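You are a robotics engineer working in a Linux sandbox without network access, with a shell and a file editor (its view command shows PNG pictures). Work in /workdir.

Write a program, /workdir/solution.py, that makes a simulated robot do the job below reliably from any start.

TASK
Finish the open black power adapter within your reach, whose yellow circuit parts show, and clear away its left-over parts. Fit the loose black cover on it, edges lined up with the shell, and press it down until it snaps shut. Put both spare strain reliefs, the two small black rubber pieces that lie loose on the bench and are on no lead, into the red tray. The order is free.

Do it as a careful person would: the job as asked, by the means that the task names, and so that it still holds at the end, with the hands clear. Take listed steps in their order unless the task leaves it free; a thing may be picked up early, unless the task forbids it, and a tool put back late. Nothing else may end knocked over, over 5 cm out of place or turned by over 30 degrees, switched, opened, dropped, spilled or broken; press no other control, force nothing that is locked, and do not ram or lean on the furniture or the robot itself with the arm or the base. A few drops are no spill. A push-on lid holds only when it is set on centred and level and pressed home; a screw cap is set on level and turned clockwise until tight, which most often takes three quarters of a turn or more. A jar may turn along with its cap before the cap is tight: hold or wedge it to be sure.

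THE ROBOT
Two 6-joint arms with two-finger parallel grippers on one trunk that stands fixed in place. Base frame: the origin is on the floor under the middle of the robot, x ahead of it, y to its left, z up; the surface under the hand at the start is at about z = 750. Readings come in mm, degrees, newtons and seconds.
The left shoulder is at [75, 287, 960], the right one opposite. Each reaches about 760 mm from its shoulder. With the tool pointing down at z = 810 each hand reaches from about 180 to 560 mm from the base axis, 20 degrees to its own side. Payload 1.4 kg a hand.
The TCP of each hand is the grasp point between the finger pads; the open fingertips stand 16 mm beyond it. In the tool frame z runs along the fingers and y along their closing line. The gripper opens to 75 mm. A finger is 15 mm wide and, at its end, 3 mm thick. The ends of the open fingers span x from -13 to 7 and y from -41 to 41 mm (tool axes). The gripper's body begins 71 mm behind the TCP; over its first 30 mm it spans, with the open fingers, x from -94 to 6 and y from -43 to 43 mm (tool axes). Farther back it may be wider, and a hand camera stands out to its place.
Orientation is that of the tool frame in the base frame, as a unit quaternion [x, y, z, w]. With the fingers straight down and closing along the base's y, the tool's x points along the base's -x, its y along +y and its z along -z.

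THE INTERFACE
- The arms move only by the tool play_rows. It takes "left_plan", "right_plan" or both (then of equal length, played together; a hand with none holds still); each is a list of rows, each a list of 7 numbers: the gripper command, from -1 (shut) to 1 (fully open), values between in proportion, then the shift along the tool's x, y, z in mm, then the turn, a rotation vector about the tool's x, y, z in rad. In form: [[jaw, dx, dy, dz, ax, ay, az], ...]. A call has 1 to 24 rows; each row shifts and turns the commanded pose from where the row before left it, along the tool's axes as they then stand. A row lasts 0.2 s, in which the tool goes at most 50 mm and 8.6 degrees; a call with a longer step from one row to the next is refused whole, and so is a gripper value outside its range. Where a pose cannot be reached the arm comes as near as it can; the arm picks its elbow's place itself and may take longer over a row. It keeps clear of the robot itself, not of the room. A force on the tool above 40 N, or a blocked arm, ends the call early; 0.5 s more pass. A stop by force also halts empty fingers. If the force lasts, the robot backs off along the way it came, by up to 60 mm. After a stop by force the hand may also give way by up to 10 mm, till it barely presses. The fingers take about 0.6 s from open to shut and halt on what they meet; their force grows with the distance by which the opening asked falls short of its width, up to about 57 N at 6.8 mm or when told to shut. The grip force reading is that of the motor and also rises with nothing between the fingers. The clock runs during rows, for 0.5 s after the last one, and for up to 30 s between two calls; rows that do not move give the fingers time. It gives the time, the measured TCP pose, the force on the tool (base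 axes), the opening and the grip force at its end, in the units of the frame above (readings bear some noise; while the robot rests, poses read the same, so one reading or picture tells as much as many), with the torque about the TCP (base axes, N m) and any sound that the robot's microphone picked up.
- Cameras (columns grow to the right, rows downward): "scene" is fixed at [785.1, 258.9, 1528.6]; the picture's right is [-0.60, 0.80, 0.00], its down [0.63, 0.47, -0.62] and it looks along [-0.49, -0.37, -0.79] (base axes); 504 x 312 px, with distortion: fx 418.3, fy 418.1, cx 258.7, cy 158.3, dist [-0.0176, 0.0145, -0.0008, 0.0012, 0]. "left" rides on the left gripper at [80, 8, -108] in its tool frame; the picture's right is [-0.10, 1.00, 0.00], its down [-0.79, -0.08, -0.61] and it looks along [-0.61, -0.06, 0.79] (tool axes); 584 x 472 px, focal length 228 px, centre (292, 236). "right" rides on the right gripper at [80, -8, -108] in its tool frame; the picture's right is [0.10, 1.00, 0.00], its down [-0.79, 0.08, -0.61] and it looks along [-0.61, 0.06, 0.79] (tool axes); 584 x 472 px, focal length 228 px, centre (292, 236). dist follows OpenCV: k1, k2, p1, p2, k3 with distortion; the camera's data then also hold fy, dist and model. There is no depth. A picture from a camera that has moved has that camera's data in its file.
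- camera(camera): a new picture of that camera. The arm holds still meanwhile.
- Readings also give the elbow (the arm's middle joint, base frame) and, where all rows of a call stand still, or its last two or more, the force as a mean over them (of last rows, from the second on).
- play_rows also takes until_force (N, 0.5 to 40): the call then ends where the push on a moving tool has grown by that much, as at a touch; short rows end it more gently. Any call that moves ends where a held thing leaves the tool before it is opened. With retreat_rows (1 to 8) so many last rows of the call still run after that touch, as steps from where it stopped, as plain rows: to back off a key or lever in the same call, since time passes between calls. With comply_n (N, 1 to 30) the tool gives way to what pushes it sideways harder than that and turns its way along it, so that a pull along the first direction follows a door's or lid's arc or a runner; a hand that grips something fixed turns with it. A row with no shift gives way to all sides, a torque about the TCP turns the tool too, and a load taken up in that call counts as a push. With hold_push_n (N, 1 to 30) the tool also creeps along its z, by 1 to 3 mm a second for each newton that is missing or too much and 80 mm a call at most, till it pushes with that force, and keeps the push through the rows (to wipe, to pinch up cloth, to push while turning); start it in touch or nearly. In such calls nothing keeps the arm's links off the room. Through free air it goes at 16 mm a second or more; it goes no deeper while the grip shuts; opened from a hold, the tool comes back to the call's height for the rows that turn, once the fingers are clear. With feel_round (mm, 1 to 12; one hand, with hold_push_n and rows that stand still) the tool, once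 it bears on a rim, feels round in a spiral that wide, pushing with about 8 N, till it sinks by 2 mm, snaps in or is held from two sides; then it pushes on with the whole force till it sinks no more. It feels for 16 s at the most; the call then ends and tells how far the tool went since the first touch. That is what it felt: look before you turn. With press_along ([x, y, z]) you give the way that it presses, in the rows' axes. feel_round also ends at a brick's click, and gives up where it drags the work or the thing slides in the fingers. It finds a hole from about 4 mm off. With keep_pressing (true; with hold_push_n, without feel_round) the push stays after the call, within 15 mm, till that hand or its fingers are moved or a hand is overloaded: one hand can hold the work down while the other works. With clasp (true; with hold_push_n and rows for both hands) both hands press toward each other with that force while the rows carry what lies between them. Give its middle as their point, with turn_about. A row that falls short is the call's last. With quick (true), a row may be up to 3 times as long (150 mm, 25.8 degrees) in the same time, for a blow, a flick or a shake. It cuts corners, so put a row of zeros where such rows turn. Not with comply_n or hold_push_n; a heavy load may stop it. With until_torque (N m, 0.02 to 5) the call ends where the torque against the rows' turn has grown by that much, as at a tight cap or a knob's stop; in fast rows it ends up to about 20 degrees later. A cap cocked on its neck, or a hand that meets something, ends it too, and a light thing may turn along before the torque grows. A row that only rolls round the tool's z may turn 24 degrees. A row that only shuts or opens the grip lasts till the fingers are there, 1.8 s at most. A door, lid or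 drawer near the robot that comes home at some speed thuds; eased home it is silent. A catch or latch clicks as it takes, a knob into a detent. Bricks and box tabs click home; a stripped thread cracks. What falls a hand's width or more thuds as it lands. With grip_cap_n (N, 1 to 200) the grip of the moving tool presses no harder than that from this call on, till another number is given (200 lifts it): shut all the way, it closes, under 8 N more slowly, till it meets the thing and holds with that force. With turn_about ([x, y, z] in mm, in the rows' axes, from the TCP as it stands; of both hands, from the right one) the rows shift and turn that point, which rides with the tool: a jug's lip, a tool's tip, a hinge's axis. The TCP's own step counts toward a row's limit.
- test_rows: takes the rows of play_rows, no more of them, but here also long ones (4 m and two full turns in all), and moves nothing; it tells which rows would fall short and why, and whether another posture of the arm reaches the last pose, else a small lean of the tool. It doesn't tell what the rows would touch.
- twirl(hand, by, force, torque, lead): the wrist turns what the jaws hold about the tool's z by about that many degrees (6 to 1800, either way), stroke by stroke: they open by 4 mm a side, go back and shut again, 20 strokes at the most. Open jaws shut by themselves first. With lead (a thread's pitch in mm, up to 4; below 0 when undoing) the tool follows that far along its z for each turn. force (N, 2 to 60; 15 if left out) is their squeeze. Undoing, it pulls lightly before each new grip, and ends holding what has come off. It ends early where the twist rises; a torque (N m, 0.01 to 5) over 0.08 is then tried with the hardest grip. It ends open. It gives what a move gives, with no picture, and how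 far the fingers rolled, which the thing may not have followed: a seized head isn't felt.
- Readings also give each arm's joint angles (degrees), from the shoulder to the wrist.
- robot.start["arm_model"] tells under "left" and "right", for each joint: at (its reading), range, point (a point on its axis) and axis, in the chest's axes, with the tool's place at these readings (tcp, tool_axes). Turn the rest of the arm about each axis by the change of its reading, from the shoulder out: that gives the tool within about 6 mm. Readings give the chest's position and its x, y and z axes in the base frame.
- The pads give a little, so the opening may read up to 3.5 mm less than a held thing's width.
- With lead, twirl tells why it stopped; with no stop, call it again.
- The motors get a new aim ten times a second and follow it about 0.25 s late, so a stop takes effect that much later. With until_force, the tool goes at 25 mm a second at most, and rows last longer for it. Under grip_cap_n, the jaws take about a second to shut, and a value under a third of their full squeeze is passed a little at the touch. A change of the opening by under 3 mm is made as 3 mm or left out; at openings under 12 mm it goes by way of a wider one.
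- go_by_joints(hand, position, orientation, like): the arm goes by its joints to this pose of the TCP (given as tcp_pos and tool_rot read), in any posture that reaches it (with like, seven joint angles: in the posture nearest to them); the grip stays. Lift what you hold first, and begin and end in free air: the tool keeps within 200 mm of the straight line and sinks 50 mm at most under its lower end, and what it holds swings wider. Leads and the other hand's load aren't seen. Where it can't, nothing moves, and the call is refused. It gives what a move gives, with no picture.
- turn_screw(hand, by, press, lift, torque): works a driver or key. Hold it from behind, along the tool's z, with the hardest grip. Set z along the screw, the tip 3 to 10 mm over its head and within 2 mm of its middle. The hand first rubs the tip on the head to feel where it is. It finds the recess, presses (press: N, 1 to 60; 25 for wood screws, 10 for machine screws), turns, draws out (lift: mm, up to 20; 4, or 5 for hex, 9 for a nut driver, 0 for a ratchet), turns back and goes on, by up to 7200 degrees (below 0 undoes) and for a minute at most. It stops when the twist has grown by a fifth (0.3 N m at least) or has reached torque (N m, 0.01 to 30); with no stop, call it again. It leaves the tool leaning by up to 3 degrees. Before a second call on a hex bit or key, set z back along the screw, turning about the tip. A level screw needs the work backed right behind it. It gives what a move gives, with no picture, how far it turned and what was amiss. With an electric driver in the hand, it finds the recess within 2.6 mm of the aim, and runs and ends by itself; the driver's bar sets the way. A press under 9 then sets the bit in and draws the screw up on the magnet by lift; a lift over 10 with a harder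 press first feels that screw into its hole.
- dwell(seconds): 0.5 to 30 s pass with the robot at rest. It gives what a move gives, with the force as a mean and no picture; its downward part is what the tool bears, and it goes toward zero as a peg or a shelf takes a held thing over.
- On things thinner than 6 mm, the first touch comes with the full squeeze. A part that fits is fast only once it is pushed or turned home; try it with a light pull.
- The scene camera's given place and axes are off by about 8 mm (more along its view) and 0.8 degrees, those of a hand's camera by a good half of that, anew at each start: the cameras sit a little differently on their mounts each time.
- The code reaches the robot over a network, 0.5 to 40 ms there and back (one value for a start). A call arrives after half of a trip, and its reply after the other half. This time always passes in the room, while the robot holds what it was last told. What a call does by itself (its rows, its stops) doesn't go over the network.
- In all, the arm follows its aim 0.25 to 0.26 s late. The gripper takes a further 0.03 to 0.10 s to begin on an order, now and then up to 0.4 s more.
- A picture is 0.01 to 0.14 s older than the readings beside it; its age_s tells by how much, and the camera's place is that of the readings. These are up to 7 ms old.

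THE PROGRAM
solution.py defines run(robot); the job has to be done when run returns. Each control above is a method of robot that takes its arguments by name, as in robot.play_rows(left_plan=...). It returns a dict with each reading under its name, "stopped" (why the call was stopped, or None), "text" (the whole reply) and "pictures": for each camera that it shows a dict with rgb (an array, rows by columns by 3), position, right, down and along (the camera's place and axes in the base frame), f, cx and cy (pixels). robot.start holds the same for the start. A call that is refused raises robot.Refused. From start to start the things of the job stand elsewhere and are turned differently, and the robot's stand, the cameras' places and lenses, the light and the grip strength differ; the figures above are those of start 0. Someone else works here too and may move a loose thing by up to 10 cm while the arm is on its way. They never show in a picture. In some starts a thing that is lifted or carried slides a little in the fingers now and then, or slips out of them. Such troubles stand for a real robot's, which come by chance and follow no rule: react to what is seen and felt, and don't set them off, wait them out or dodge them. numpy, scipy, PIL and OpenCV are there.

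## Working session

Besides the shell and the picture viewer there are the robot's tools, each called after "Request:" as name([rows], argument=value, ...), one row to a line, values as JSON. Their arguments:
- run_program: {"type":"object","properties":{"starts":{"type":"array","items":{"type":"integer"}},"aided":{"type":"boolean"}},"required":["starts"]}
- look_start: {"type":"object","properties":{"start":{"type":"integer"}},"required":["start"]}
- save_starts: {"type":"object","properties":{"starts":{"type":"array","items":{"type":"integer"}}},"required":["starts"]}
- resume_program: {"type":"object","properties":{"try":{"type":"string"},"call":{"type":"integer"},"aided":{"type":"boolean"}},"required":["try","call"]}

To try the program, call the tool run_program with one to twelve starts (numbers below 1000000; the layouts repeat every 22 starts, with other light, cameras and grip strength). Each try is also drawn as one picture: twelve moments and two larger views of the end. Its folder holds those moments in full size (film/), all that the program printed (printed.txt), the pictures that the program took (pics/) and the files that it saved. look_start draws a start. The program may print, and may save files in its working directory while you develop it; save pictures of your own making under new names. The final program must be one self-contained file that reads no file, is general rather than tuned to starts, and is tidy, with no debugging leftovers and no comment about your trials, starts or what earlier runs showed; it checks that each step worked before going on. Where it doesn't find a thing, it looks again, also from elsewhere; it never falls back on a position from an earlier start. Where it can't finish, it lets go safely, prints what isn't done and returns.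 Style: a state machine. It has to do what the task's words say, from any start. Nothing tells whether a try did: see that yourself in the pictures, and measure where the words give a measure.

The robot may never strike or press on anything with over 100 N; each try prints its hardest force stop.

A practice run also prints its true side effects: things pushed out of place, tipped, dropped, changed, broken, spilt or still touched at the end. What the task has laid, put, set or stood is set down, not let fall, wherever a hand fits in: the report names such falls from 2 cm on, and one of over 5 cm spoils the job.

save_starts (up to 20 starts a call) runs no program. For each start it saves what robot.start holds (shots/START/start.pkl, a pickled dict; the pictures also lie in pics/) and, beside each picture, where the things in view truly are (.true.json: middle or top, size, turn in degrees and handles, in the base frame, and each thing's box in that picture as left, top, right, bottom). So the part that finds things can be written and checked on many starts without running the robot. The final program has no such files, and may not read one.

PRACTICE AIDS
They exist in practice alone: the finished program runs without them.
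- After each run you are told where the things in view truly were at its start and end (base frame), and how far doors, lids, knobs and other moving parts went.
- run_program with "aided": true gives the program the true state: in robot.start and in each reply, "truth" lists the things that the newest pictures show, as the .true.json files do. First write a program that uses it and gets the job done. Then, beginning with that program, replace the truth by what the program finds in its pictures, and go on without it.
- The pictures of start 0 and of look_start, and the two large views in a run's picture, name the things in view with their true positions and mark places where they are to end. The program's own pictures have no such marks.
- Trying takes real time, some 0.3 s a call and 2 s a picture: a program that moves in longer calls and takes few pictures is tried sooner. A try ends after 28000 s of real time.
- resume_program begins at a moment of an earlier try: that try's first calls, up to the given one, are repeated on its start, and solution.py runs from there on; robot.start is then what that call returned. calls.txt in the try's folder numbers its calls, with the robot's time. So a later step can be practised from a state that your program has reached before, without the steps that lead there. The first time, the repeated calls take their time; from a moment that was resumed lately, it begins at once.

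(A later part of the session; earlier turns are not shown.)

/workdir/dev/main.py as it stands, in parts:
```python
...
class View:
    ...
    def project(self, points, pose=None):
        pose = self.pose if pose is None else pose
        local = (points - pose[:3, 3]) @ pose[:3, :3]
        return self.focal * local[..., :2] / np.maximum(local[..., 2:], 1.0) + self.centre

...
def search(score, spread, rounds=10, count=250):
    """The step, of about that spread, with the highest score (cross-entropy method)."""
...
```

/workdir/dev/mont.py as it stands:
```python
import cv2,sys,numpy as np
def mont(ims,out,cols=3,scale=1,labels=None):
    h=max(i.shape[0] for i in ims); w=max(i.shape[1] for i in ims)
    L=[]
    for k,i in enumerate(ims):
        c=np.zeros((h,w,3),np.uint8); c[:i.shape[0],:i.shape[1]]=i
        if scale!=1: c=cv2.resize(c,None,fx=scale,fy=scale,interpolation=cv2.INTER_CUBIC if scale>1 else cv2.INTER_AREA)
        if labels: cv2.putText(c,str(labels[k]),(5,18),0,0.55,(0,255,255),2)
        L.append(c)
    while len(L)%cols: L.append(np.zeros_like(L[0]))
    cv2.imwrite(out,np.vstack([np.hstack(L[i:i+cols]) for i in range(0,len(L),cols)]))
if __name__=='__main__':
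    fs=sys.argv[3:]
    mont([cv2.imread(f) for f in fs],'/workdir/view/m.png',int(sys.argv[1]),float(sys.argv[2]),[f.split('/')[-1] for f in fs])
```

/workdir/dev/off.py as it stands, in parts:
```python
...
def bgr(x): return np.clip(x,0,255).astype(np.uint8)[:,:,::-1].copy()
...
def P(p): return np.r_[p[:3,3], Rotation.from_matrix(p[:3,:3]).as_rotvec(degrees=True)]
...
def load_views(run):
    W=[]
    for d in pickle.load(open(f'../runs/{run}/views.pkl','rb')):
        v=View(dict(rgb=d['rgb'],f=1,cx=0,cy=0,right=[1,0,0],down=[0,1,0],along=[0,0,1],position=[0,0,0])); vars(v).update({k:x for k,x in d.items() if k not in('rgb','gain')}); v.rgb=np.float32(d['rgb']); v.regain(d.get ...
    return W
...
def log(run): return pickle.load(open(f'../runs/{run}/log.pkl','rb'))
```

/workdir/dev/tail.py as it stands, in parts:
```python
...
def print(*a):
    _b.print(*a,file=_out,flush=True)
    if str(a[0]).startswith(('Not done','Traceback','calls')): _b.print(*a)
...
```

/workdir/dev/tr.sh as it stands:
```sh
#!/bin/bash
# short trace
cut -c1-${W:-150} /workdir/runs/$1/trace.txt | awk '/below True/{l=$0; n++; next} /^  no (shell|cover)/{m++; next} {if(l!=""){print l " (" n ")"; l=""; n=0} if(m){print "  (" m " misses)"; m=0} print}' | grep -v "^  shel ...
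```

```bash
cd /workdir; cat src/a_base.py src/d_things.py
```

```text
"""Close the open power adapter and put both spare strain reliefs into the red tray.

All geometry is reckoned in the bench frame: x runs across the bench, away from
the robot, from the middle of the groove; y runs along the bench, from straight
ahead of the robot; z is the height over the floor. Lengths are in mm and angles in degrees.

The arms' readings are some way off the truth, so every picture is first placed
by the bench's long edges, and the fingertips in it tell where the hand is.
"""
from collections import Counter

import cv2
import numpy as np
from numpy.linalg import inv, norm
from scipy.spatial.transform import Rotation


# ---------------------------------------------------------------- geometry

def frame(rotation, position):
    pose = np.eye(4)
    pose[:3, :3] = rotation
    pose[:3, 3] = position
    return pose


def turn(rotvec):
    return Rotation.from_rotvec(rotvec, degrees=True).as_matrix()


def flat(x, y, z, yaw):
    """A level pose."""
    return frame(turn([0, 0, yaw]), [x, y, z])


def apply(pose, points):
    return np.asarray(points, float) @ pose[:3, :3].T + pose[:3, 3]


def nudged(pose, step):
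    """The pose shifted by step[:3] and turned about its origin by step[3:]."""
    return frame(turn(step[3:]) @ pose[:3, :3], pose[:3, 3] + step[:3])


def raised(pose, height):
    return frame(pose[:3, :3], pose[:3, 3] + [0, 0, height])


def backed(pose, distance):
    """A tool pose drawn back along the fingers."""
    return frame(pose[:3, :3], pose[:3, 3] - distance * pose[:3, 2])


def between(a, b):
    """The step that nudges pose a into pose b."""
    rotation = Rotation.from_matrix(b[:3, :3] @ a[:3, :3].T)
    return np.r_[b[:3, 3] - a[:3, 3], rotation.as_rotvec(degrees=True)]


def any_near(poses, pose, reach):
    return any(norm(other[:2, 3] - pose[:2, 3]) < reach for other in poses)


def yaw_of(pose):
    return np.degrees(np.arctan2(pose[1, 0], pose[0, 0]))


def tilt_of(pose):
    return np.degrees(np.arccos(min(abs(pose[2, 2]), 1.0)))


def wrapped(angle, period=360):
    return (angle + period / 2) % period - period / 2


def pointing(yaw, lean=0.0, roll=0.0):
    """Tool axes: fingers down, the camera looking toward yaw, the tips leant that way."""
    return turn([0, 0, yaw]) @ turn([roll, 0, 0]) @ turn([0, -lean, 0]) @ np.diag([-1.0, 1, -1])


def rounded_box(length, width, radius, rings):
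    """Points of a box with round corners; rings are (height, inset) pairs."""
    points = []
    for height, inset in rings:
        for quarter, (sx, sy) in enumerate(((1, 1), (-1, 1), (-1, -1), (1, -1))):
            angle = np.linspace(0, np.pi / 2, 7) + quarter * np.pi / 2
            points.append(np.c_[sx * (length / 2 - radius) + (radius - inset) * np.cos(angle),
                                sy * (width / 2 - radius) + (radius - inset) * np.sin(angle),
                                np.full(7, height)])
    return np.vstack(points)


def box(xs, ys, zs):
    return np.array([(x, y, z) for x in xs for y in ys for z in zs], float)


# ------------------------------------------------------------ known shapes

BENCH_Z, BOARD_Z, GROOVE_Z = 750.0, 756.0, 749.0
BENCH_EDGE, TRIM_EDGE, BOARDS_NEAR, GROOVE_HALF, BOARDS_FAR = -200.0, -170.5, -66.0, 13.2, 74.2
# The long edges of the wood: x, z and the side on which the wood lies.
BENCH_LINES = np.array([(TRIM_EDGE, BENCH_Z - 0.6, 1), (BOARDS_NEAR, BOARD_Z - 0.6, 1),
                        (-GROOVE_HALF, BOARD_Z, -1), (GROOVE_HALF, BOARD_Z, 1),
                        (BOARDS_FAR, BOARD_Z, -1)])

BOARD_COLOUR = np.array([190.0, 143, 82])

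CASE_LENGTH, CASE_WIDTH = 104.0, 58.0
COVER_HEIGHT, SHELL_HEIGHT, PARTS_HEIGHT = 19.0, 17.0, 33.0
SHUT_HEIGHT = 18.3      # of the cover's edge over the shell's foot
COVER = rounded_box(CASE_LENGTH, CASE_WIDTH, 6.0, [(0, 0), (15.3, 0), (17.2, 0.5), (18.6, 1.9), (19.1, 3.8)])
SHELL = rounded_box(CASE_LENGTH, CASE_WIDTH, 6.2, [(0, 2.4), (0.3, 1.2), (1.2, 0.3), (2.4, 0), (SHELL_HEIGHT, 0)])
CLOSED_ADAPTER = np.vstack([SHELL, COVER + [0, 0, SHUT_HEIGHT + 1]])
OPEN_ADAPTER = rounded_box(CASE_LENGTH, CASE_WIDTH, 6, [(0, 0), (PARTS_HEIGHT, 0)])

TRANSFORMER, LEAD_EXIT, NEAR_RIM = (-8.0, 2.0), -17.0, -51.05      # in the shell, whose x points away from the lead

TRAY_RIM_Z, TRAY_FLOOR_Z = 800.0, 752.5
TRAY = rounded_box(208, 158, 14, [(0, 16), (47, 8), (47, 0), (50, 0)])
TRAY_FLOOR = np.array([88.0, 63])      # half its length and width

# A strain relief about its middle, lying on its side; x points to its thin end.
RELIEF = np.array([(x, radius * np.cos(angle), radius * np.sin(angle) - 0.1 * x)
                   for x, radius in ((-10.3, 5.0), (-5.5, 5.0), (10.3, 2.3))
                   for angle in np.radians(range(0, 360, 20))])
RELIEF_HEIGHT = 4.0

FULL_OPENING, TIP_Z = 75.0, 16.0


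def tip_at(place, lean, aside=0.0):
    """The tool pose whose fingers lean along a place's x, their lowest corners level with it and to either side."""
    return place @ frame(pointing(0, lean), [0, aside, 0]) @ flat(-6, 0, -TIP_Z, 0)


def fingertip(opening, side):
    """The last 14 mm of a finger, in the tool frame."""
    return np.vstack([box((6, -4.6 - 0.8 * back), side * (opening / 2 + np.array([0, 2.6 + 0.18 * back])),
                          [TIP_Z - back]) for back in (0, 14)])


def hand_parts(opening):
    """Convex parts that together enclose the hand, in the tool frame."""
    parts = [box((8, -94), (-opening / 2 - 30, opening / 2 + 30), (-66, -140)),
             box((8, -94), (-50, 50), (-68, -140))]
    for side in (1, -1):
        root = box((6, -75), side * (opening / 2 + np.array([0, 28])), [-66])
        parts.append(np.vstack([fingertip(opening, side), root]))
    return parts


def hand_points(opening):
    """Points on the fingers, on their way shut, on the hand's body and on its camera, in the tool frame."""
    points = [box((8, -45, -94), (-45, 0, 45), [-68]), box((60, 80, 105), (-25, 0, 25), [-92])]
    for back in (0, 3, 6, 12, 20, 30, 45, 62):
        halves = np.linspace(2, opening / 2 + 2.6 + 0.25 * back, 5)
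        points.append(box(np.linspace(6, -4.6 - 0.8 * back, 5), np.r_[halves, -halves], [TIP_Z - back]))
    return np.vstack(points)


def surface_height(x):
    x = np.asarray(x, float)
    height = np.where((x > BOARDS_NEAR) & (x < BOARDS_FAR), BOARD_Z, BENCH_Z)
    return np.where(abs(x) < GROOVE_HALF, GROOVE_Z, height)



def ground_under(case):
    """The height at which a case lies on the bench."""
    return surface_height(case[0, 3] + np.linspace(-30, 30, 7)).max()

# -------------------------------------------------------------- the things

def yellow(rgb):
    r, g, b = np.moveaxis(rgb, -1, 0)
    return (g > 0.85 * r) & (g < 1.2 * r) & (g - b > 0.2 * g) & (g > 110)


def black(rgb):
    r, g, b = np.moveaxis(rgb, -1, 0)
    return (r < 180) & (r - b < 0.2 * r + 8) & (g - (r + b) / 2 < 0.06 * g + 6)


def long_axis(blob):
    """The middle of a blob's least rectangle, the yaw of its long side, and its sides."""
    middle, sides, angle = cv2.minAreaRect(blob.astype(np.float32))
    return np.array(middle), wrapped(angle + 90 * (sides[1] > sides[0]), 180), sorted(sides, reverse=True)


def within_reach(spot, bench):
    return norm(apply(bench, [*spot[:2], 0])[:2]) < 780


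def shell_clutter(view, shell):
    """Pixels at which the circuit parts, the lead and the boards' white face break the shell's outline."""
    parts = box((-46, 48), (-25, 25), (SHELL_HEIGHT, PARTS_HEIGHT))
    lead = box((-74, -48), LEAD_EXIT + np.array([-6.5, 4.5]), (12, 22))
    face = box([BOARDS_NEAR], shell[1, 3] + np.array([-80, 80]), (BENCH_Z, BOARD_Z))
    return view.silhouette(apply(shell, parts), 1) | view.silhouette(apply(shell, lead), 1) | view.silhouette(face, 3)


def rim_offset(view, shell):
    """How far along the shell its near rim, a light line over the even end wall, shows from its place; or None."""
    offsets = np.arange(-12, 8.8, 0.1)
    pixels = view.project(apply(shell, box(NEAR_RIM + offsets, range(-9, 20), [SHELL_HEIGHT])))
    if not view.shows(pixels).all() or not -200 < apply(inv(shell), view.pose[:3, 3])[0] < -80:
        return None
    r, _, b = sample(view.rgb, pixels).T
    grey = np.maximum(b - 2 * np.maximum(r - 1.15 * b, 0), 0)      # low on the circuit board and on the bench
    profile = np.float32([np.percentile(grey.reshape(len(offsets), -1), 25, axis=1)])
    found = []
    for blur in (1, 1.7):
        model = np.interp(np.arange(-5, 1.8 * blur, 0.1) / blur, (-1.3, -0.2, 0.2, 1.4), (0, 1, 1, -0.4))
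        match = cv2.matchTemplate(profile, np.float32([model]), cv2.TM_CCOEFF_NORMED)[0]
        found.append((match.max(), offsets[match.argmax()] + 5))
    match, offset = max(found)
    return offset if match > 0.8 else None


def fit_shell(view, shell, spread, coarse=None, hidden=0):
    """Fit the open shell; spread and coarse are given as x, y, yaw."""
    def fit(pose, steps, first=None):
        steps, first = (None if given is None else np.insert(given, 2, [0, 0, 0]) for given in (steps, first))
        return fit_shape(view, SHELL, pose, steps, first, hidden | shell_clutter(view, pose))

    shell, support = fit(shell, spread, coarse)
    offset = rim_offset(view, shell)
    return (shell, support) if offset is None else fit(shell @ flat(offset, 0, 0, 0), [0, *spread[1:]])


def lies_open(view, shell):
    """Whether the yellow transformer shows in the shell."""
    top = box(TRANSFORMER[0] + np.arange(-9, 10), TRANSFORMER[1] + np.arange(-9, 10), [30])
    pixels = view.project(apply(shell, top))
    return np.mean(yellow(sample(view.rgb, pixels)) & view.shows(pixels)) > 0.15


def find_shell(view, bench):
    """The open adapter's pose, found by its yellow transformer, or None."""
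    tops, rims = TopView(view, BOARD_Z + 30), TopView(view, BOARD_Z + 12)
    case = cv2.GaussianBlur(np.float32(woodiness(rims.rgb) < 0.5) * (rims.rgb[..., 0] < 120), (0, 0), 2)
    band = rounded_box(CASE_LENGTH, CASE_WIDTH, 6, [(0, 3)])[:, :2]
    band = np.vstack([band * share + np.roll(band, 1, axis=0) * (1 - share) for share in np.linspace(0, 1, 9)])
    found = []
    for blob in tops.blobs(opened(closed(yellow(tops.rgb), 3), 11)):
        if not 450 < len(blob) < 2200 or not within_reach(blob.mean(axis=0), bench):
            continue
        poses = [flat(*blob.mean(axis=0), BOARD_Z, yaw) @ flat(-TRANSFORMER[0], -TRANSFORMER[1], 0, 0)
                 for yaw in range(-88, 90, 4)]

        def fit(pose):
            inside, outside = ((band * scale @ pose[:2, :2].T + pose[:2, 3] - rims.origin)[:, ::-1]
                               for scale in (1, [1.25, 1.45]))
            return np.mean(sample(case, inside) - sample(case, outside))

        found.append(fit_shell(view, max(poses, key=fit), [5, 5, 3], [4, 4, 3]))
    return max(found, key=lambda fit: fit[1]) if found else (None, 0.0)


def wire_contrast(view, shell):
    """How clearly the dark output wire crosses the pale circuit board on its way to the shell's side."""
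    lines = box(np.arange(-42, -28, 0.5), range(-21, -16), [19]).reshape(-1, 5, 3)
    light = brightness(sample(view.rgb, view.project(apply(shell, lines))))
    return np.median(cv2.morphologyEx(light, cv2.MORPH_BLACKHAT, np.ones((9, 1), np.uint8))[4:-4].max(axis=0))


def find_cases(view, bench, shape, shell=None):
    """Smooth black boxes of the adapter's size that lie flat on the bench: poses and supports, the best first."""
    top = TopView(view, BOARD_Z + shape[:, 2].max() - 4)
    mask = black(top.rgb)
    if shell is not None:
        mask &= sample(view.silhouette(apply(shell, OPEN_ADAPTER)), top.pixels) == 0
    found = []
    for blob in top.blobs(opened(closed(mask, 3), 37)):
        middle, yaw, _ = long_axis(blob)
        if 2500 < len(blob) < 14000 and within_reach(middle, bench):
            ground = ground_under(flat(*middle, 0, yaw))
            found.append(fit_shape(view, shape, flat(*middle, ground, yaw), [5, 5, 1, 1, 1, 3], [7, 7, 0, 0, 0, 5]))
    return sorted(found, key=lambda fit: -fit[1])


def find_tray(view, bench):
    """The red tray's pose, and how well its silhouette matches the red patch."""
    top = TopView(view, TRAY_RIM_Z, xs=(-220, 400))
    blobs = [blob for blob in top.blobs(closed(redness(top.rgb) > 0.5, 15))
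             if len(blob) > 12000 and within_reach(blob.mean(axis=0), bench)]
    if not blobs:
        return None, 0.0
    middle, yaw, sides = long_axis(blobs[0])
    red = redness(view.rgb)
    fits = []
    # Part of the tray may be out of sight, so each corner of the red patch is tried as one of the tray's.
    for quarter, seen in ((0, sides), (90, sides[::-1])):
        for corner in box((-1, 1), (-1, 1), [0]) * (np.r_[seen, 0] / 2 - TRAY.max(axis=0)):
            tray, _ = fit_shape(view, TRAY, flat(*middle, BENCH_Z, yaw + quarter) @ flat(*corner, 0),
                                [9, 9, 0, 0, 0, 5], [10, 10, 0, 0, 0, 5], image=np.float32(255 - 255 * red))
            inside, around = (view.silhouette(apply(tray, TRAY), margin) > view.hidden for margin in (0, 30))
            fits.append((tray, np.sum(inside & (red > 0.5)) / (np.sum(inside | around & (red > 0.5)) + 1)))
    return max(fits, key=lambda fit: fit[1])
```

```bash
cd /workdir/dev; cp main.py /tmp/main_bak.py; cat > t80.py <<'E'
from off import *
run=sys.argv[1]; calls=[int(c) for c in sys.argv[2].split(',')]; spot=np.array([float(x) for x in sys.argv[3].split(',')])
W=[v for v in load_views(run) if calls[0]<=v.call<=calls[1]]
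ims=[];lab=[]
for v in W[:6]:
    q=v.project(spot).astype(int); im=bgr(v.rgb); cv2.circle(im,tuple(q),2,(255,0,255),1); ims.append(im); lab.append(str(v.call)); print(v.call,P(v.tool),v.placed)
mont(ims,'../view/m.png',3,1,lab)
E
python t80.py 081_start258 355,372 59,-22,760
```

```text
358 [ -59.  -130.1  894.1 -132.   121.6    0.2] True
360 [  55.4  -30.2  865.6 -112.1  138.1    4.1] True
364 [  61.4  -22.2  829.9 -179.5   -4.4   -0.3] True
366 [ 56.2 -22.  792.2 179.8   4.6  -0. ] True
370 [ -58.3 -129.8  894.6 -131.8  121.9   -0.3] True
372 [  54.7  -30.5  866.1 -111.9  138.2    3.5] True
```

View /workdir/view/m.png

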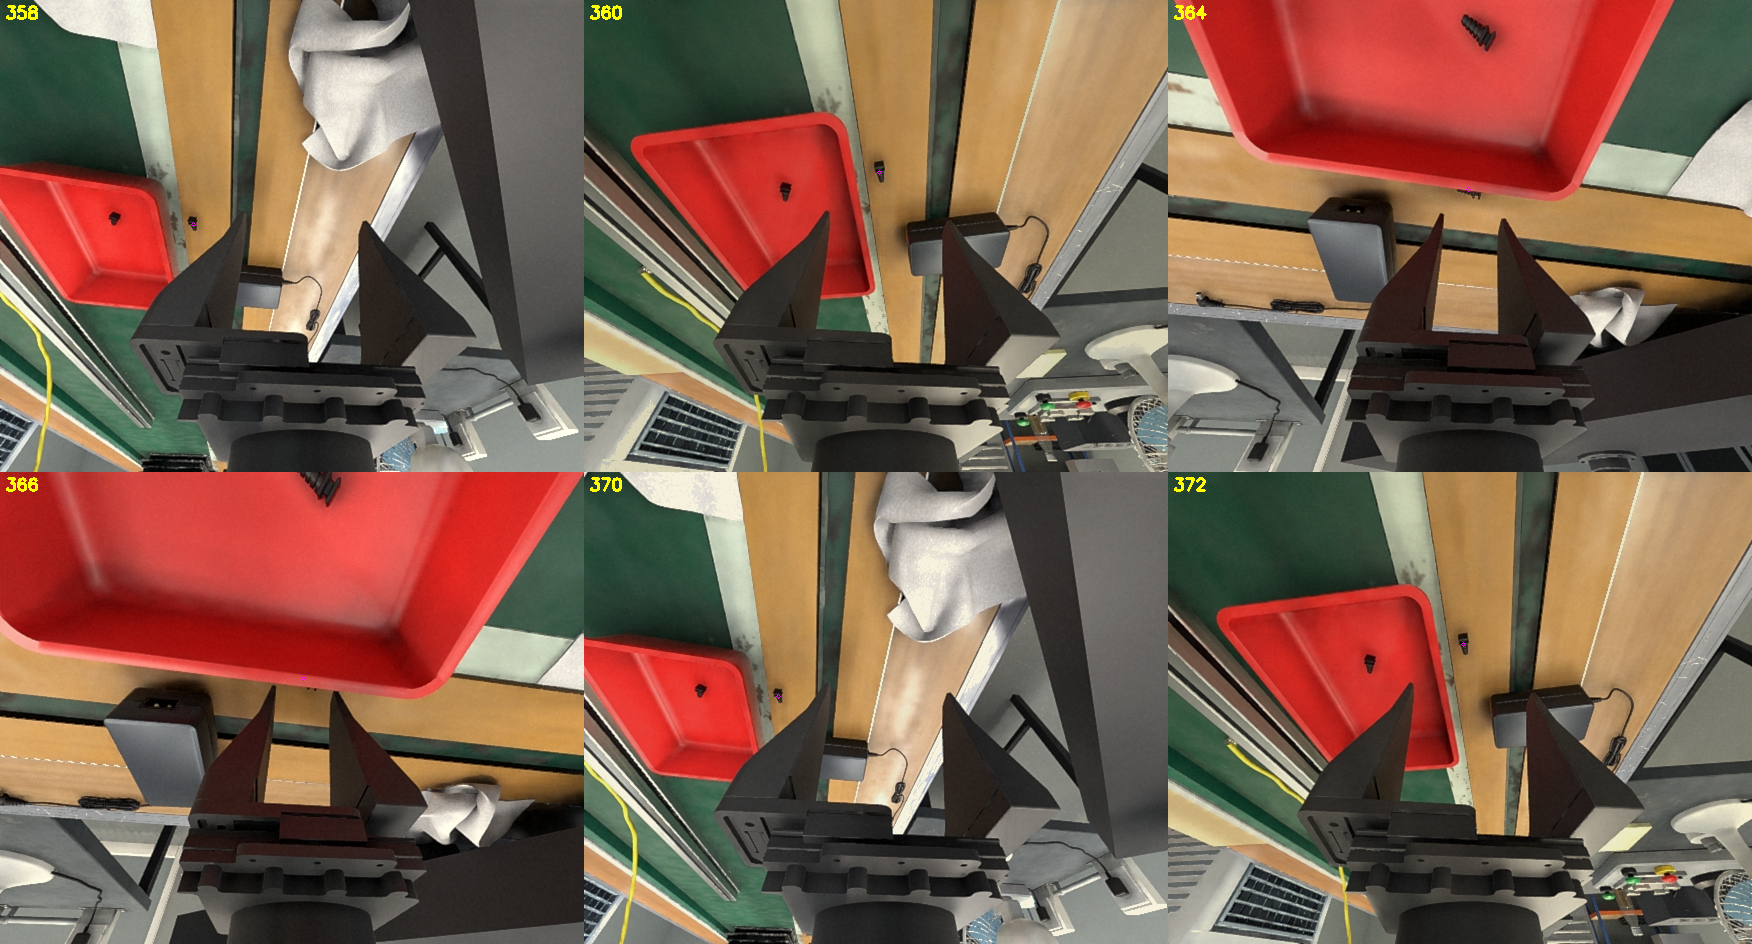

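```bash
cd /workdir; W=170 dev/tr.sh 081_start259 300 | grep -v "feel\|^  grip\|seeming" | cut -c1-150 | head -150
```

```text
== find_adapter #4
  (1 misses)
== approach_shell #11
== gauge_height #15
  gauge True 1.6
== tuck_wire #27
== tuck_wire #52
== grip_cover #54
== line_up_cover #74
  #109 below True rel [-1.1  0.1 37.3 -0.1  0.2 -0. ] shell (-18.6 68.4 756.3 y2.0) (3)
== seat_cover #109
  #117 below True rel [-0.7 -0.  27.8 -0.   0.1  0. ] shell (-19.2 68.1 756.3 y2.0) (1)
== check_cover #119
  #120 on shell [-0.5  0.4 21.8  0.4 -2.   0.2] truth [-2.8  0.1 23.5] yaw 0 tilt 1 | adapter [524.0, 49.0] -133 0
== square_cover #120
  #151 on shell [ 0.3 -1.2 21.7  0.1 -1.6 -0. ] truth [-2.8  0.1 23.5] yaw 0 tilt 1 | adapter [524.0, 49.0] -133 0
== slide_cover #151
== check_cover #189
  #190 on shell [ 5.6 -1.7 19.9 -1.2 -3.8 -0.2] truth [ 0.7 -0.7 22.5] yaw 0 tilt 3 | adapter [526.0, 48.0] -133 0
== square_cover #190
  #213 on shell [ 5.  -0.6 20.2 -2.2 -3.9  0. ] truth [-0.   0.  22.5] yaw 0 tilt 4 | adapter [525.0, 47.0] -133 0
== grip_cover #213
  #218 on shell [ 4.9  2.  20.3 -0.5 -4.   0.1] truth [-0.   0.  22.5] yaw 0 tilt 4 | adapter [525.0, 47.0] -133 0
  #220 on shell [ 4.2  2.  20.6 -0.1 -3.6  0.1] truth [-0.   0.  22.5] yaw 0 tilt 4 | adapter [525.0, 47.0] -133 0
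== lay_cover_aside #237
== find_adapter #269
== approach_shell #273
== tuck_wire #277
== tuck_wire #299
== grip_cover #301
== line_up_cover #318
   #320 play_rows: stopped in row 6 (left hand): the held thing left the tool; the commanded pose is now the measured one
== find_adapter #321
== grip_cover #325
  creep failed [ -2.9  -0.6 -15.1  -0.1   1.1   0. ] F-3.4
== find_adapter #353
== grip_cover #357
  creep failed [ -1.3   1.7 -15.5  -0.2   0.4  -0.1] F-1.8
== find_adapter #377
== grip_cover #381
  creep failed [ -5.3   0.2 -14.4  -0.1   1.6   0.1] F-3.0
== find_adapter #407
== grip_cover #411
  creep failed [-4.5 -2.3 -9.8 -0.6  1.5 -0.1] F3.0
== line_up_cover #460
  #463 below False rel [-9.2 -1.8 30.3 -0.1  2.3  0.3] shell (-2.8 69.7 755.4 y-2.3)
== lay_cover_aside #463
  creep failed [ 4.9  0.8  5.   0.1 -1.6  0. ] F-3.2
== find_adapter #513
== grip_cover #517
  creep failed [ -5.    1.2 -17.2   0.8   1.3   0.3] F-1.6
== find_adapter #539
== grip_cover #543
  creep failed [ -4.9   1.  -16.2   0.7   1.2   0.3] F-2.1
== find_adapter #564
== grip_cover #568
  creep failed [ -3.8  -2.  -15.8  -0.2   1.5  -0.1] F-3.0
== find_adapter #591
== grip_cover #595
  creep failed [ -5.8  -0.8 -17.4   0.    1.5   0.2] F-2.6
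== find_adapter #616
== grip_cover #620
  creep failed [ -4.6  -0.4 -15.8  -0.3   1.3   0.1] F-2.3
== find_adapter #642
== grip_cover #646
  creep failed [ -4.5  -0.8 -16.5  -0.1   1.1   0.1] F-3.4
== find_adapter #667
== grip_cover #671
  creep failed [ -6.1   0.  -15.9   0.4   1.9   0.3] F-1.5
== find_adapter #690
== grip_cover #694
  creep failed [ -3.4  -1.8 -17.4  -0.2   0.3  -0.1] F-2.8
== find_adapter #707
== grip_cover #711
== line_up_cover #737
  #774 below True rel [-2.3 -0.  37.3  0.   0.1 -0.2] shell (14.1 65.9 755.6 y9.6) (2)
== seat_cover #774
  #795 below True rel [ 0.9  0.8 27.2  0.1 -0.5  2.1] shell (11.3 64.6 755.6 y7.6) (1)
== line_up_cover #795
  #823 below True rel [-2.9 -0.1 37.1  0.1  0.2 -0.2] shell (11.2 66.3 755.6 y7.6) (2)
== seat_cover #823
  #882 below True rel [-1.1 -0.5 26.2  0.1  0.5 -0. ] shell (5.4 64.9 755.6 y4.4) (5)
== check_cover #884
  #885 on shell [-0.2 -1.5 22.9 -0.8 -4.3 -0.4] truth [-2.2 -0.5 23.5] yaw -1 tilt 1 | adapter [538.0, 30.0] -130 0
== square_cover #885
  #912 on shell [-0.7  1.3 22.  -0.5 -1.9  0. ] truth [-2.2 -0.5 23.5] yaw -1 tilt 1 | adapter [538.0, 31.0] -130 0
== slide_cover #912
== check_cover #941
  #942 on shell [-0.   0.  19.2 -2.  -1.5 -0. ] truth [ 1.9 -2.3 22.5] yaw -1 tilt 6 | adapter [540.0, 29.0] -130 0
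== square_cover #942
  #965 on shell [  4.3   1.3  18.4   0.2 -12.2   2.4] truth [ 1.4 -0.1 22.5] yaw -2 tilt 4 | adapter [539.0, 28.0] -129 0
== grip_cover #965
  #970 on shell [10.2  1.2 20.4 -2.7 -4.3 -0.1] truth [ 1.4 -0.1 22.5] yaw -2 tilt 4 | adapter [539.0, 28.0] -129 0
  #972 on shell [-0.   0.  20.2 -2.1 -2.3 -0. ] truth [ 1.4 -0.1 22.5] yaw -2 tilt 4 | adapter [539.0, 28.0] -129 0
  #974 on shell [-0.   0.  20.3 -2.  -2.2 -0. ] truth [ 1.4 -0.1 22.5] yaw -2 tilt 4 | adapter [539.0, 28.0] -129 0
== lay_cover_aside #988
== find_adapter #1021
== approach_shell #1025
== tuck_wire #1029
== grip_cover #1031
== line_up_cover #1049
  #1086 below True rel [ 0.1  0.2 38.5  0.3  0.4 -0. ] shell (8.7 62.4 755.3 y3.9) (2)
== seat_cover #1086
  #1109 below True rel [-0.3 -0.4 26.5  0.2 -0.1 -0.5] shell (8.5 64.6 755.3 y5.2) (3)
== check_cover #1111
  #1112 on shell [-1.4 -1.2 22.3 -0.9 -2.  -0.3] truth [-0.8 -0.6 23.5] yaw 0 tilt 1 | adapter [539.0, 28.0] -130 0
== square_cover #1112
  #1129 on shell [-0.2 -0.2 22.5 -1.4 -3.7 -1.1] truth [-2.2 -0.5 23.5] yaw -1 tilt 1 | adapter [540.0, 28.0] -130 0
== slide_cover #1129
== check_cover #1163
  #1164 on shell [ 5.7 -2.2 18.4 -4.9 -2.8 -1.9] truth [ 2.7 -1.7 19.5] yaw -2 tilt 1 | adapter [542.0, 26.0] -129 0
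== square_cover #1164
  #1181 on shell [ 5.  -0.5 19.4 -4.8 -2.6 -2.3] truth [ 0.8  0.6 19.5] yaw -3 tilt 1 | adapter [541.0, 24.0] -129 0
== press_cover #1181
   #1204 play_rows: heard: snap
== check_cover #1207
  #1208 on shell [27.  -0.6 16.4  0.6  0.4 -3.1] truth [ 1.4 -0.2 19.5] yaw -5 tilt 2 | adapter [543.0, 23.0] -128 0
== find_adapter #1208
  (1 misses)
  #1212 on shell [  0.2   1.1  19.8  -2.5 -10.9  -0.4] truth [ 1.4 -0.2 19.5] yaw -5 tilt 2 | adapter [543.0, 23.0] -128 0
== check_cover #1212
  #1213 on shell [  0.7   1.   19.2  -3.6 -11.   -0.9] truth [ 1.4 -0.2 19.5] yaw -5 tilt 2 | adapter [543.0, 23.0] -128 0
== find_adapter #1213
  (1 misses)
  #1216 on shell [  3.3   0.7  18.1  -5.5 -15.9  -1.1] truth [ 1.4 -0.2 19.5] yaw -5 tilt 2 | adapter [543.0, 23.0] -128 0
== check_cover #1216
  #1217 on shell [ 0.   0.  17.9 -1.   1.3  0. ] truth [ 1.4 -0.2 19.5] yaw -5 tilt 2 | adapter [543.0, 23.0] -128 0
== check_tray #1219
  tray (149.4 -19.8 750.0 y-88.4) has []
== find_relief #1223
  relief True (-41.7 -5.1 760.0 y104.0)
== grip_relief #1230
  plan lean 15 open 26 skew 0
  refit (-40.4 -4.5 760.0 y-64.7) c43 s0.76
  refit (-40.7 -4.1 760.0 y-63.9) c42 s0.62
== place_relief #1257
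  tray (147.5 -13.6 750.0 y-89.0) has []
  tray (147.6 -14.4 750.0 y-89.3) has []
== check_tray #1275
  tray (147.3 -13.2 750.0 y-89.1) has [[24, 3]]
== find_relief #1279
  relief True (-125.9 -38.5 754.0 y-163.4)
== grip_relief #1282
  plan lean 0 open 26 skew -180
  refit (-125.4 -41.1 754.0 y-1.9) c42 s0.57
  refit (-125.8 -41.0 754.0 y-167.3) c41 s0.65
== place_relief #1308
  tray (147.4 -13.5 750.0 y-89.1) has [[24, 4]]
  tray (147.2 -14.7 750.0 y-89.3) has [[23, 5]]
== check_tray #1324
```

```bash
cd /workdir/dev; cat t65.py; python t80.py 081_start259 310,380 -16,68,770; python - <<'E'
from off import *
L=log('081_start259')
last=None
for i,(n,k,r) in enumerate(L):
    T={t['name']:t for t in r.get('truth') or []}
    s=[(T[n]['centre'],T[n]['yaw'],T[n]['tilt']) if n in T else None for n in('closed power adapter','adapter cover')]
    if s!=last and n=='camera' and 260<i<760: print(i,s)
    if n=='camera': last=s
for i in range(316,322): print(i,L[i][0],L[i][2].get('left_width'),L[i][2].get('left_gripper_force'),L[i][2].get('stopped'))
E
```

```text
from off import *
ims=[];lab=[]
for a in sys.argv[1:]:
    run,c=a.split(':'); v=[v for v in load_views(run) if v.call==int(c)][0]
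    im,sl=zoom(v,apply(v.shell,box((-60,56),(-34,34),(0,42))),4,1.8,2); ims.append(im[sl]); lab.append(a)
mont(ims,'../view/m.png',2,1.0,lab)
318 [-20.5 169.8 775.4  -0.5 143.    0.2] True
325 [-58.7  54.9 875.1 -24.4 159.    2.7] True
329 [-27.8 132.8 829.   -5.3 155.1   1.7] True
331 [-28.  130.9 801.7  -5.5 155.5   1.3] True
357 [-58.4  54.2 875.9 -24.  158.9   3.4] True
361 [-24.8 133.1 832.3  -5.  154.7   1.8] True
273 [([525.0, 47.0, 772.0], -133.0, 0), ([604.0, 114.0, 765.0], -135.0, 0)]
318 [([525.0, 47.0, 772.0], -133.0, 0), ([604.0, 113.0, 766.0], -135.0, 0)]
325 [([525.0, 47.0, 772.0], -134.0, 0), ([569.0, 94.0, 765.0], -131.0, 0)]
357 [([529.0, 43.0, 772.0], -135.0, 0), ([569.0, 94.0, 765.0], -131.0, 0)]
381 [([530.0, 42.0, 772.0], -136.0, 0), ([569.0, 94.0, 765.0], -131.0, 0)]
411 [([534.0, 39.0, 772.0], -137.0, 0), ([569.0, 94.0, 765.0], -131.0, 0)]
460 [([540.0, 48.0, 772.0], -132.0, 0), ([572.0, 97.0, 766.0], -132.0, 0)]
463 [([493.0, 0.0, 803.0], -137.0, 2), ([528.0, 47.0, 796.0], -137.0, 2)]
517 [([534.0, 42.0, 772.0], -127.0, 0), ([568.0, 95.0, 765.0], -131.0, 0)]
543 [([538.0, 39.0, 772.0], -128.0, 0), ([568.0, 95.0, 765.0], -131.0, 0)]
568 [([539.0, 38.0, 772.0], -128.0, 0), ([568.0, 95.0, 765.0], -131.0, 0)]
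595 [([539.0, 38.0, 772.0], -127.0, 0), ([568.0, 95.0, 765.0], -131.0, 0)]
620 [([540.0, 37.0, 772.0], -127.0, 0), ([568.0, 95.0, 765.0], -131.0, 0)]
671 [([541.0, 33.0, 772.0], -127.0, 0), ([568.0, 95.0, 765.0], -131.0, 0)]
694 [([544.0, 29.0, 772.0], -128.0, 0), ([568.0, 95.0, 765.0], -131.0, 0)]
711 [([545.0, 28.0, 772.0], -129.0, 0), ([568.0, 95.0, 765.0], -131.0, 0)]
737 [([545.0, 25.0, 772.0], -126.0, 0), ([569.0, 95.0, 766.0], -131.0, 0)]
740 [([545.0, 25.0, 772.0], -126.0, 0), ([547.0, 30.0, 805.0], -129.0, 1)]
316 play_rows 74.8 0.1 None
317 play_rows 57.5 32.9 None
318 camera None None None
319 play_rows 56.8 29.2 None
320 play_rows 0.0 25.2 stopped in row 6 (left hand): the held thing left the tool; the commanded pose is now the measured one
321 go_by_joints 0.0 25.1 None
```

View /workdir/view/m.png

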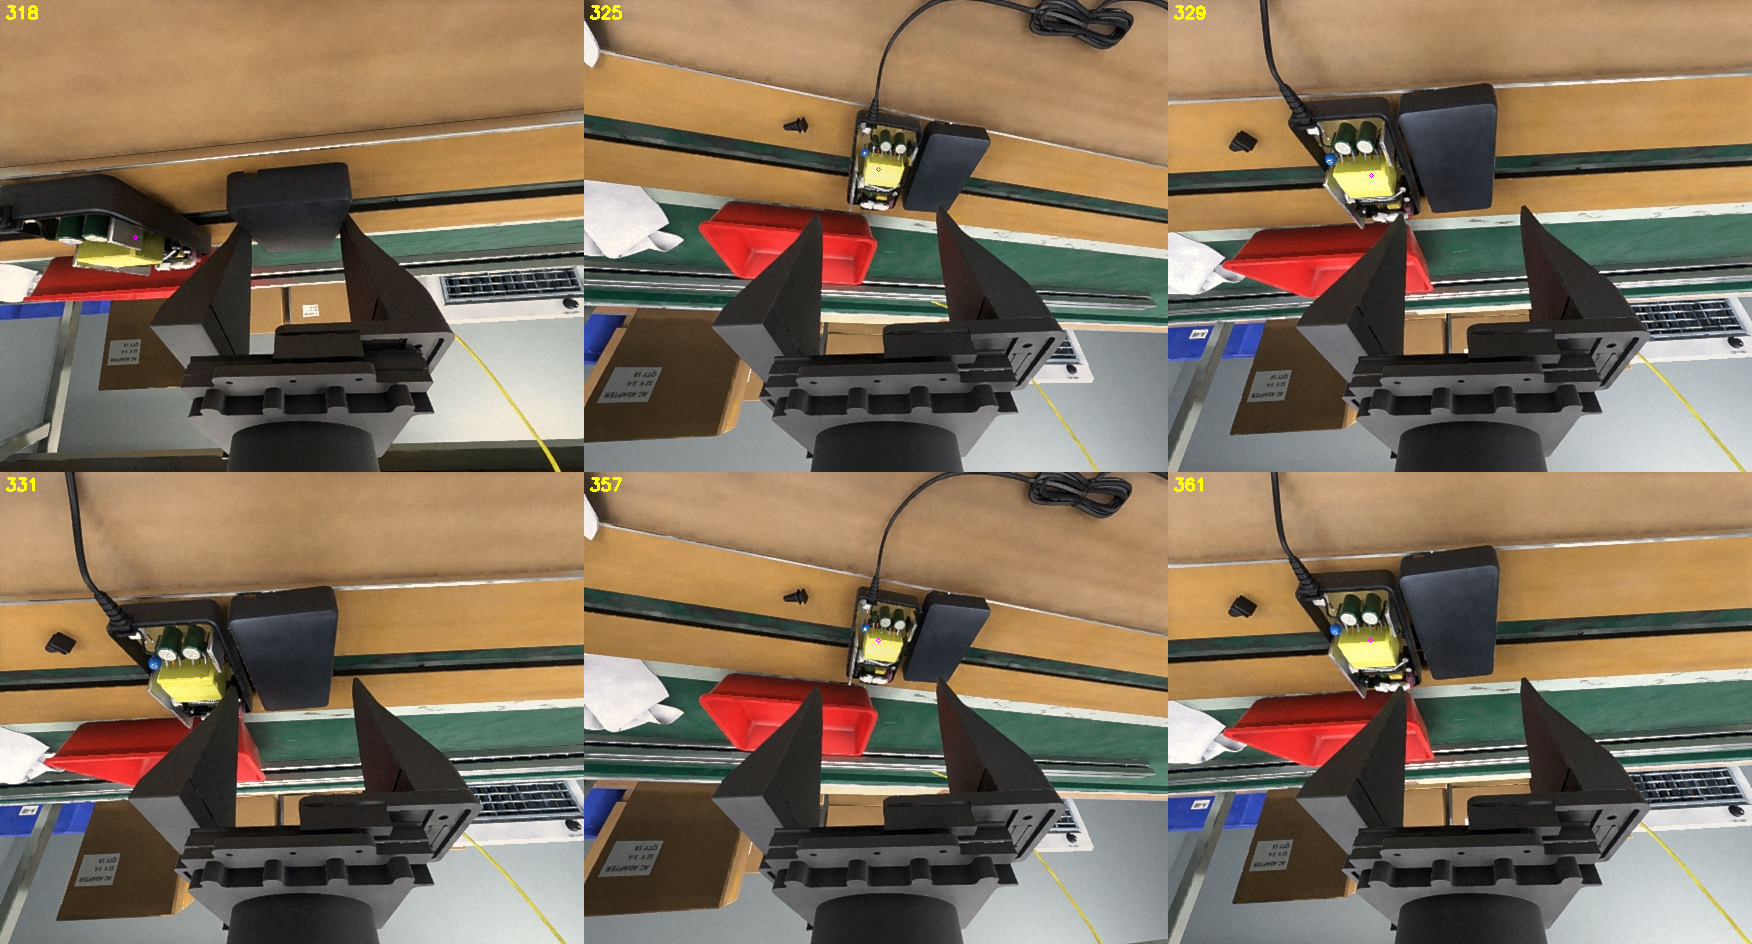

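```bash
cd /workdir; for s in 254 255 256 257 258 260 261 262 263; do echo "--- $s $(tail -1 runs/081_start$s/trace.txt)"; W=150 dev/tr.sh 081_start$s 400 | grep "on shell\|below\|heard\|stopped\|gauge \|== s[ql]\|failed" | sed 's/| adapter.*//; s/shell (.*//; s/ on shell//' | tr '\n' ';' | sed 's/  */ /g; s/== //g' | cut -c1-1100; echo; done
```

```text
--- 254 calls 329 pictures 45
 gauge True 1.5; #76 below False rel [-5.7 0.9 41.9 0.7 0.2 0.1] ; #121 below True rel [-0.1 -0.1 38.2 0.4 -0.4 -0.2] ; #132 below False rel [-0.7 -0. 26.1 0. -0.3 -0. ] ; #134 below False rel [-0.7 -0. 26.2 0. -0.3 -0. ] ; #136 below False rel [-0.6 0. 26.2 0. -0.3 -0. ] ; #138 below False rel [-0.6 0. 26.3 0. -0.3 -0. ] ; #140 below False rel [-0.5 -0. 26.2 0.1 -0.3 -0. ] ; #142 below False rel [-0.5 0. 26.3 0. -0.3 -0. ] ; #145 [-1.4 -0.6 23.1 0.2 -2.1 -0. ] truth [-1.5 -1.4 23.5] yaw 0 tilt 1 ;square_cover #145; #169 [-0. 0. 19.2 -0.1 -1.1 -0. ] truth [-0. 0. 19.5] yaw 0 tilt 0 ; #195 play_rows: heard: snap; #199 [ 0. 0. 17.9 0. -0.9 0. ] truth [-0. 0. 18.5] yaw 0 tilt 0 ;

--- 255 calls 348 pictures 38
 gauge True 2.4; #91 below True rel [ 0. -0.5 38.1 -0.2 -0.2 -0.1] ; #108 below True rel [-0.9 -0.4 26.5 -0. -0.3 0.1] ; #111 [-1. 0.4 21.2 0.3 -1. 0.8] truth [-1.4 0. 23.5] yaw 1 tilt 1 ;square_cover #111; #134 [-0.9 -0.6 21.1 0.3 -0.9 0.6] truth [-1.4 0. 23.5] yaw 1 tilt 1 ;slide_cover #134; #169 [ 0. 0. 17.4 -0.7 0.6 0. ] truth [ 1.4 -0.1 19.5] yaw 0 tilt 2 ;square_cover #169; #187 [ 0. 0. 17.1 -0.4 -0.3 -0. ] truth [ 0. 0. 19.5] yaw 0 tilt 1 ; #224 play_rows: heard: snap; #228 [-0. 0. 15. -0.3 -0.2 -0. ] truth [ 0. 0. 18.5] yaw -1 tilt 0 ;

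--- 256 calls 335 pictures 40
 gauge True 2.4; #87 below True rel [-1. -0. 37.7 0.1 -0.3 0.1] ; #96 below True rel [-1.1 -0.4 27.7 0. -0.3 -0. ] ; #99 [-0.9 -0.3 22.9 0.2 -1.4 -0.1] truth [-2.1 -0.6 23.5] yaw 0 tilt 1 ;square_cover #99; #117 [-0.8 0.2 22.7 0.1 -1.4 0.1] truth [-2.8 0.1 23.5] yaw 0 tilt 1 ;slide_cover #117; #147 [ 0. -0. 18.6 0.1 0.2 -0. ] truth [-0. 0. 19.5] yaw 0 tilt 0 ;square_cover #147; #168 [ 0. 0. 18.4 0.1 -0.5 0. ] truth [-0. 0. 19.5] yaw 0 tilt 0 ; #193 play_rows: heard: snap; #197 [-0. -0. 17.4 0.2 0.1 -0. ] truth [ 0. 0. 18.5] yaw 0 tilt 0 ;

--- 257 calls 360 pictures 43
 gauge True 2.3; #83 below True rel [-0.8 0.2 38.7 0.1 -0.2 0.1] ; #94 below True rel [-0.7 -0.1 26.5 0. -0.1 0. ] ; #97 [-0.4 1.2 21. -5.3 -1. -0.1] truth [-1.4 1.5 21.5] yaw 0 tilt 6 ;square_cover #97; #126 [ 0. 0. 18.4 0.1 0.1 -0. ] truth [-0. 0. 19.5] yaw 0 tilt 0 ; #156 play_rows: heard: snap; #160 [ 0. 0. 16.8 -0. 0.1 0. ] truth [-0. 0. 18.5] yaw 0 tilt 0 ; #263 play_rows: stopped in row 2 (right hand): the held thing left the tool; the commanded pose is now the measured one; #301 play_rows: stopped in row 3 (right hand): the held thing left the tool; the commanded pose is now the measured one;

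--- 258 calls 515 pictures 106
 gauge True 1.9; #95 below True rel [ 0.3 -0.2 40.7 0.1 -0.5 0. ] ; #103 below True rel [-0.8 -0.3 27.1 -0. 0.2 0.1] ; #106 [-0.7 -1.2 23.3 -0.1 -1.2 -0. ] truth [-1.4 0. 23.5] yaw 0 tilt 1 ;square_cover #106; #135 [-0.6 -0.7 22.9 0.1 -1.2 -0.1] truth [-2.1 -0.6 23.5] yaw 0 tilt 1 ;slide_cover #135; #158 [-0. 0. 18.7 0.1 -0.8 0. ] truth [ 0. 0. 19.5] yaw 0 tilt 0 ;square_cover #158; #188 [-0. -0. 19.1 0.2 -1.6 0. ] truth [ 0. 0. 19.5] yaw 0 tilt 0 ; #219 play_rows: heard: snap; #223 [-0. -0. 17.8 0.2 -0.9 0. ] truth [ 0. 0. 18.5] yaw 0 tilt 0 ;

--- 260 calls 337 pictures 39
 gauge True 2.2; #99 below True rel [-1.1 0. 37.3 -0. -0.1 -0. ] ; #107 below True rel [-0.8 0.2 26.4 0. -0.1 0.1] ; #110 [-1.2 -0.1 22.8 0.1 -1.4 -0. ] truth [-2.1 0.8 23.5] yaw 0 tilt 1 ;square_cover #110; #136 [-1.1 -0.7 22.8 0.4 -1.7 0.1] truth [-2.8 0.1 23.5] yaw 0 tilt 1 ;slide_cover #136; #163 [ 0. 0. 18.7 -0.4 -0.5 -0. ] truth [ 0.7 -0.7 19.5] yaw 0 tilt 1 ;square_cover #163; #186 [ 0. 0. 19. 0.2 0. -0. ] truth [-0. 0. 19.5] yaw 0 tilt 0 ; #206 play_rows: heard: snap; #210 [ 0. 0. 17.6 -0.1 -0. -0. ] truth [-0. 0. 18.5] yaw 0 tilt 0 ;

--- 261 calls 364 pictures 41
 gauge True 1.7; #114 below True rel [-1.2 -0. 37.1 -0.1 0.3 -0. ] ; #126 below True rel [ 0. 0.3 26.5 -0.1 0.5 -0.1] ; #129 [-0.4 -0.2 21.1 -5.2 -1.5 -0.6] truth [-1.4 1.4 21.5] yaw 0 tilt 6 ;square_cover #129; #152 [ 0.2 -0.2 21.2 -4.6 -0.5 0.2] truth [-0.7 0.7 22.5] yaw 1 tilt 6 ;slide_cover #152; #181 [ 0. 0. 18.5 -0.1 0.1 0. ] truth [ 0.7 -0.7 19.5] yaw 0 tilt 0 ;square_cover #181; #215 [-0. 0. 18.5 0.1 0. -0. ] truth [-0. 0. 19.5] yaw 0 tilt 0 ; #241 play_rows: heard: snap; #245 [ 0. 0. 17.1 -0.2 -0.2 -0. ] truth [-0. 0. 18.5] yaw 0 tilt 0 ;

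--- 262 calls 491 pictures 98
 gauge True 1.5; #116 below True rel [-0.5 -0. 39.6 0. -0.4 0.1] ; #137 below False rel [-0.8 0.3 27.7 0.1 -0.3 -0.2] ; #139 below False rel [-0.8 0.3 27.8 0.1 -0.3 -0.2] ; #142 below False rel [-1.2 0.4 26.3 0. -0.3 -0.2] ; #144 below False rel [-1.2 0.4 26.3 0.1 -0.3 -0.2] ; #146 below False rel [-1.3 0.4 26.3 0. -0.3 -0.2] ; #149 below False rel [-1.4 -0.2 26.3 0.1 -0.2 -0.2] ; #152 [-1.3 0.1 23.1 -0. -1.3 -0.3] truth [-2.1 -0.6 23.5] yaw 0 tilt 1 ;square_cover #152; #178 [-1.2 0.9 22.8 -0. -1.4 -0.3] truth [-2.1 0.8 23.5] yaw 0 tilt 1 ;slide_cover #178; #205 [-0. 0. 19.4 0. -0.4 0. ] truth [-0. 0. 19.5] yaw 0 tilt 0 ;square_cover #205; #235 [ 0. -0. 18.9 0.1 -1.4 0. ] truth [-0. 0. 19.5] yaw 0 tilt 0 ; #256 play_rows: heard: snap; #266 [ 0. 0. 18.8 0.3 -1.4 0. ] truth [-0. 0. 19.5] yaw 0 tilt 0 ;

--- 263 calls 363 pictures 39
 gauge True 1.5; #102 below True rel [-0.7 -0.3 39.1 -0. -0.1 -0. ] ; #123 below True rel [-1.1 0.7 26. 0.1 0.1 0.1] ; #126 [-0.9 0.8 22.8 -0.1 -1.4 0.2] truth [-2.1 0.8 23.5] yaw 0 tilt 1 ;square_cover #126; #156 [-0.6 -1.2 22.3 0. -1.5 -0.2] truth [-2.1 -0.6 23.5] yaw 0 tilt 1 ;slide_cover #156; #186 [-0. 0. 18.2 0.1 -0.5 0. ] truth [-0. 0. 19.5] yaw 0 tilt 0 ;square_cover #186; #212 [ 0. -0. 18.3 -0.3 -0. -0. ] truth [ 0.7 -0.7 19.5] yaw 0 tilt 0 ; #233 play_rows: heard: snap; #237 [-0. 0. 17. -0.1 -0.3 -0. ] truth [-0. 0. 18.5] yaw 0 tilt 0 ;
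```

```bash
cd /workdir; W=150 dev/tr.sh 081_start262 400 | sed -n '/check_tray/,$p' | head -60; W=150 dev/tr.sh 081_start261 400 | tail -4
```

```text
== check_tray #269
  tray (170.8 -7.2 750.0 y-89.0) has []
== find_relief #273
  relief True (-156.7 90.4 754.0 y-118.8)
== grip_relief #283
  plan lean 39 open 23 skew -180
  refit (-156.4 87.0 754.0 y-122.1) c52 s0.89
  refit (-156.7 82.6 754.0 y-120.8) c54 s0.75
  feel True tip z 747.8
== find_relief #315
  relief False (-156.7 82.6 754.0 y-120.8)
  relief False (-156.7 82.6 754.0 y-120.8)
  relief True (-30.5 -7.6 760.0 y-75.4)
== grip_relief #324
  plan lean 9 open 23 skew -180
  refit (-30.5 -7.9 760.0 y-74.5) c51 s0.82
  refit (-30.4 -7.8 760.0 y-74.7) c52 s0.80
  feel True tip z 757.0
  grip 9.3
== place_relief #358
  tray (171.0 -1.9 750.0 y-89.0) has []
  tray (169.1 -2.0 750.0 y-89.2) has []
  feel False tip z 754.9
== check_tray #375
  tray (171.6 -2.2 750.0 y-88.8) has [[24, 2]]
== find_relief #379
== check_tray #412
  tray (171.5 -2.1 750.0 y-88.9) has [[25, 2]]
== find_relief #415
== check_tray #448
  tray (171.6 -2.2 750.0 y-88.9) has [[25, 2]]
== find_relief #451
  relief False (-10.2 -40.6 753.0 y104.1)
  relief False (-10.2 -40.6 753.0 y104.1)
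Not done: 1 of the 2 spare strain reliefs lie in the tray.
calls 491 pictures 98
  feel False tip z 755.9
== check_tray #357
  tray (146.4 70.8 750.0 y88.9) has [[-55, 21], [-27, -5]]
calls 364 pictures 41
```

```bash
cd /workdir; cat > dev/t81.py <<'E'
import re,glob,numpy as np
for f in sorted(glob.glob('/workdir/runs/0[789]*/trace.txt')+glob.glob('/workdir/runs/1*/trace.txt')):
    if f.split('/')[3]<__import__('sys').argv[1]: continue
    L=open(f).read().split('\n'); out=[]; last=None; st=None
    for l in L:
        if l.startswith('=='): prev,st=st,l.split()[1]
        m=re.search(r'below (\w+) rel \[(.*?)\]',l)
        if m: last=(m[1][0],np.array(m[2].split(),float))
        m=re.search(r'truth \[(.*?)\] yaw (-?\d+) tilt (\d+)',l)
        if m and st=='check_cover' and prev=='seat_cover' and last:
            t=np.array(m[1].split(),float); out.append('%s m%.1f t%.1f d%+.1f y%.1f z%.1f'%(last[0],last[1][0],t[0],t[0]-last[1][0],t[1],t[2])); last=None
    if out: print(f.split('/')[3],' | '.join(out))
E
python dev/t81.py 074 | cut -c1-200
```

```text
081_start254 F m-0.5 t-1.5 d-1.0 y-1.4 z23.5
081_start255 T m-0.9 t-1.4 d-0.5 y0.0 z23.5
081_start256 T m-1.1 t-2.1 d-1.0 y-0.6 z23.5
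081_start257 T m-0.7 t-1.4 d-0.7 y1.5 z21.5
081_start258 T m-0.8 t-1.4 d-0.6 y0.0 z23.5
081_start259 T m-0.7 t-2.8 d-2.1 y0.1 z23.5 | T m-1.1 t-2.2 d-1.1 y-0.5 z23.5 | T m-0.3 t-0.8 d-0.5 y-0.6 z23.5
081_start260 T m-0.8 t-2.1 d-1.3 y0.8 z23.5
081_start261 T m0.0 t-1.4 d-1.4 y1.4 z21.5
081_start262 F m-1.4 t-2.1 d-0.7 y-0.6 z23.5
081_start263 T m-1.1 t-2.1 d-1.0 y0.8 z23.5
```

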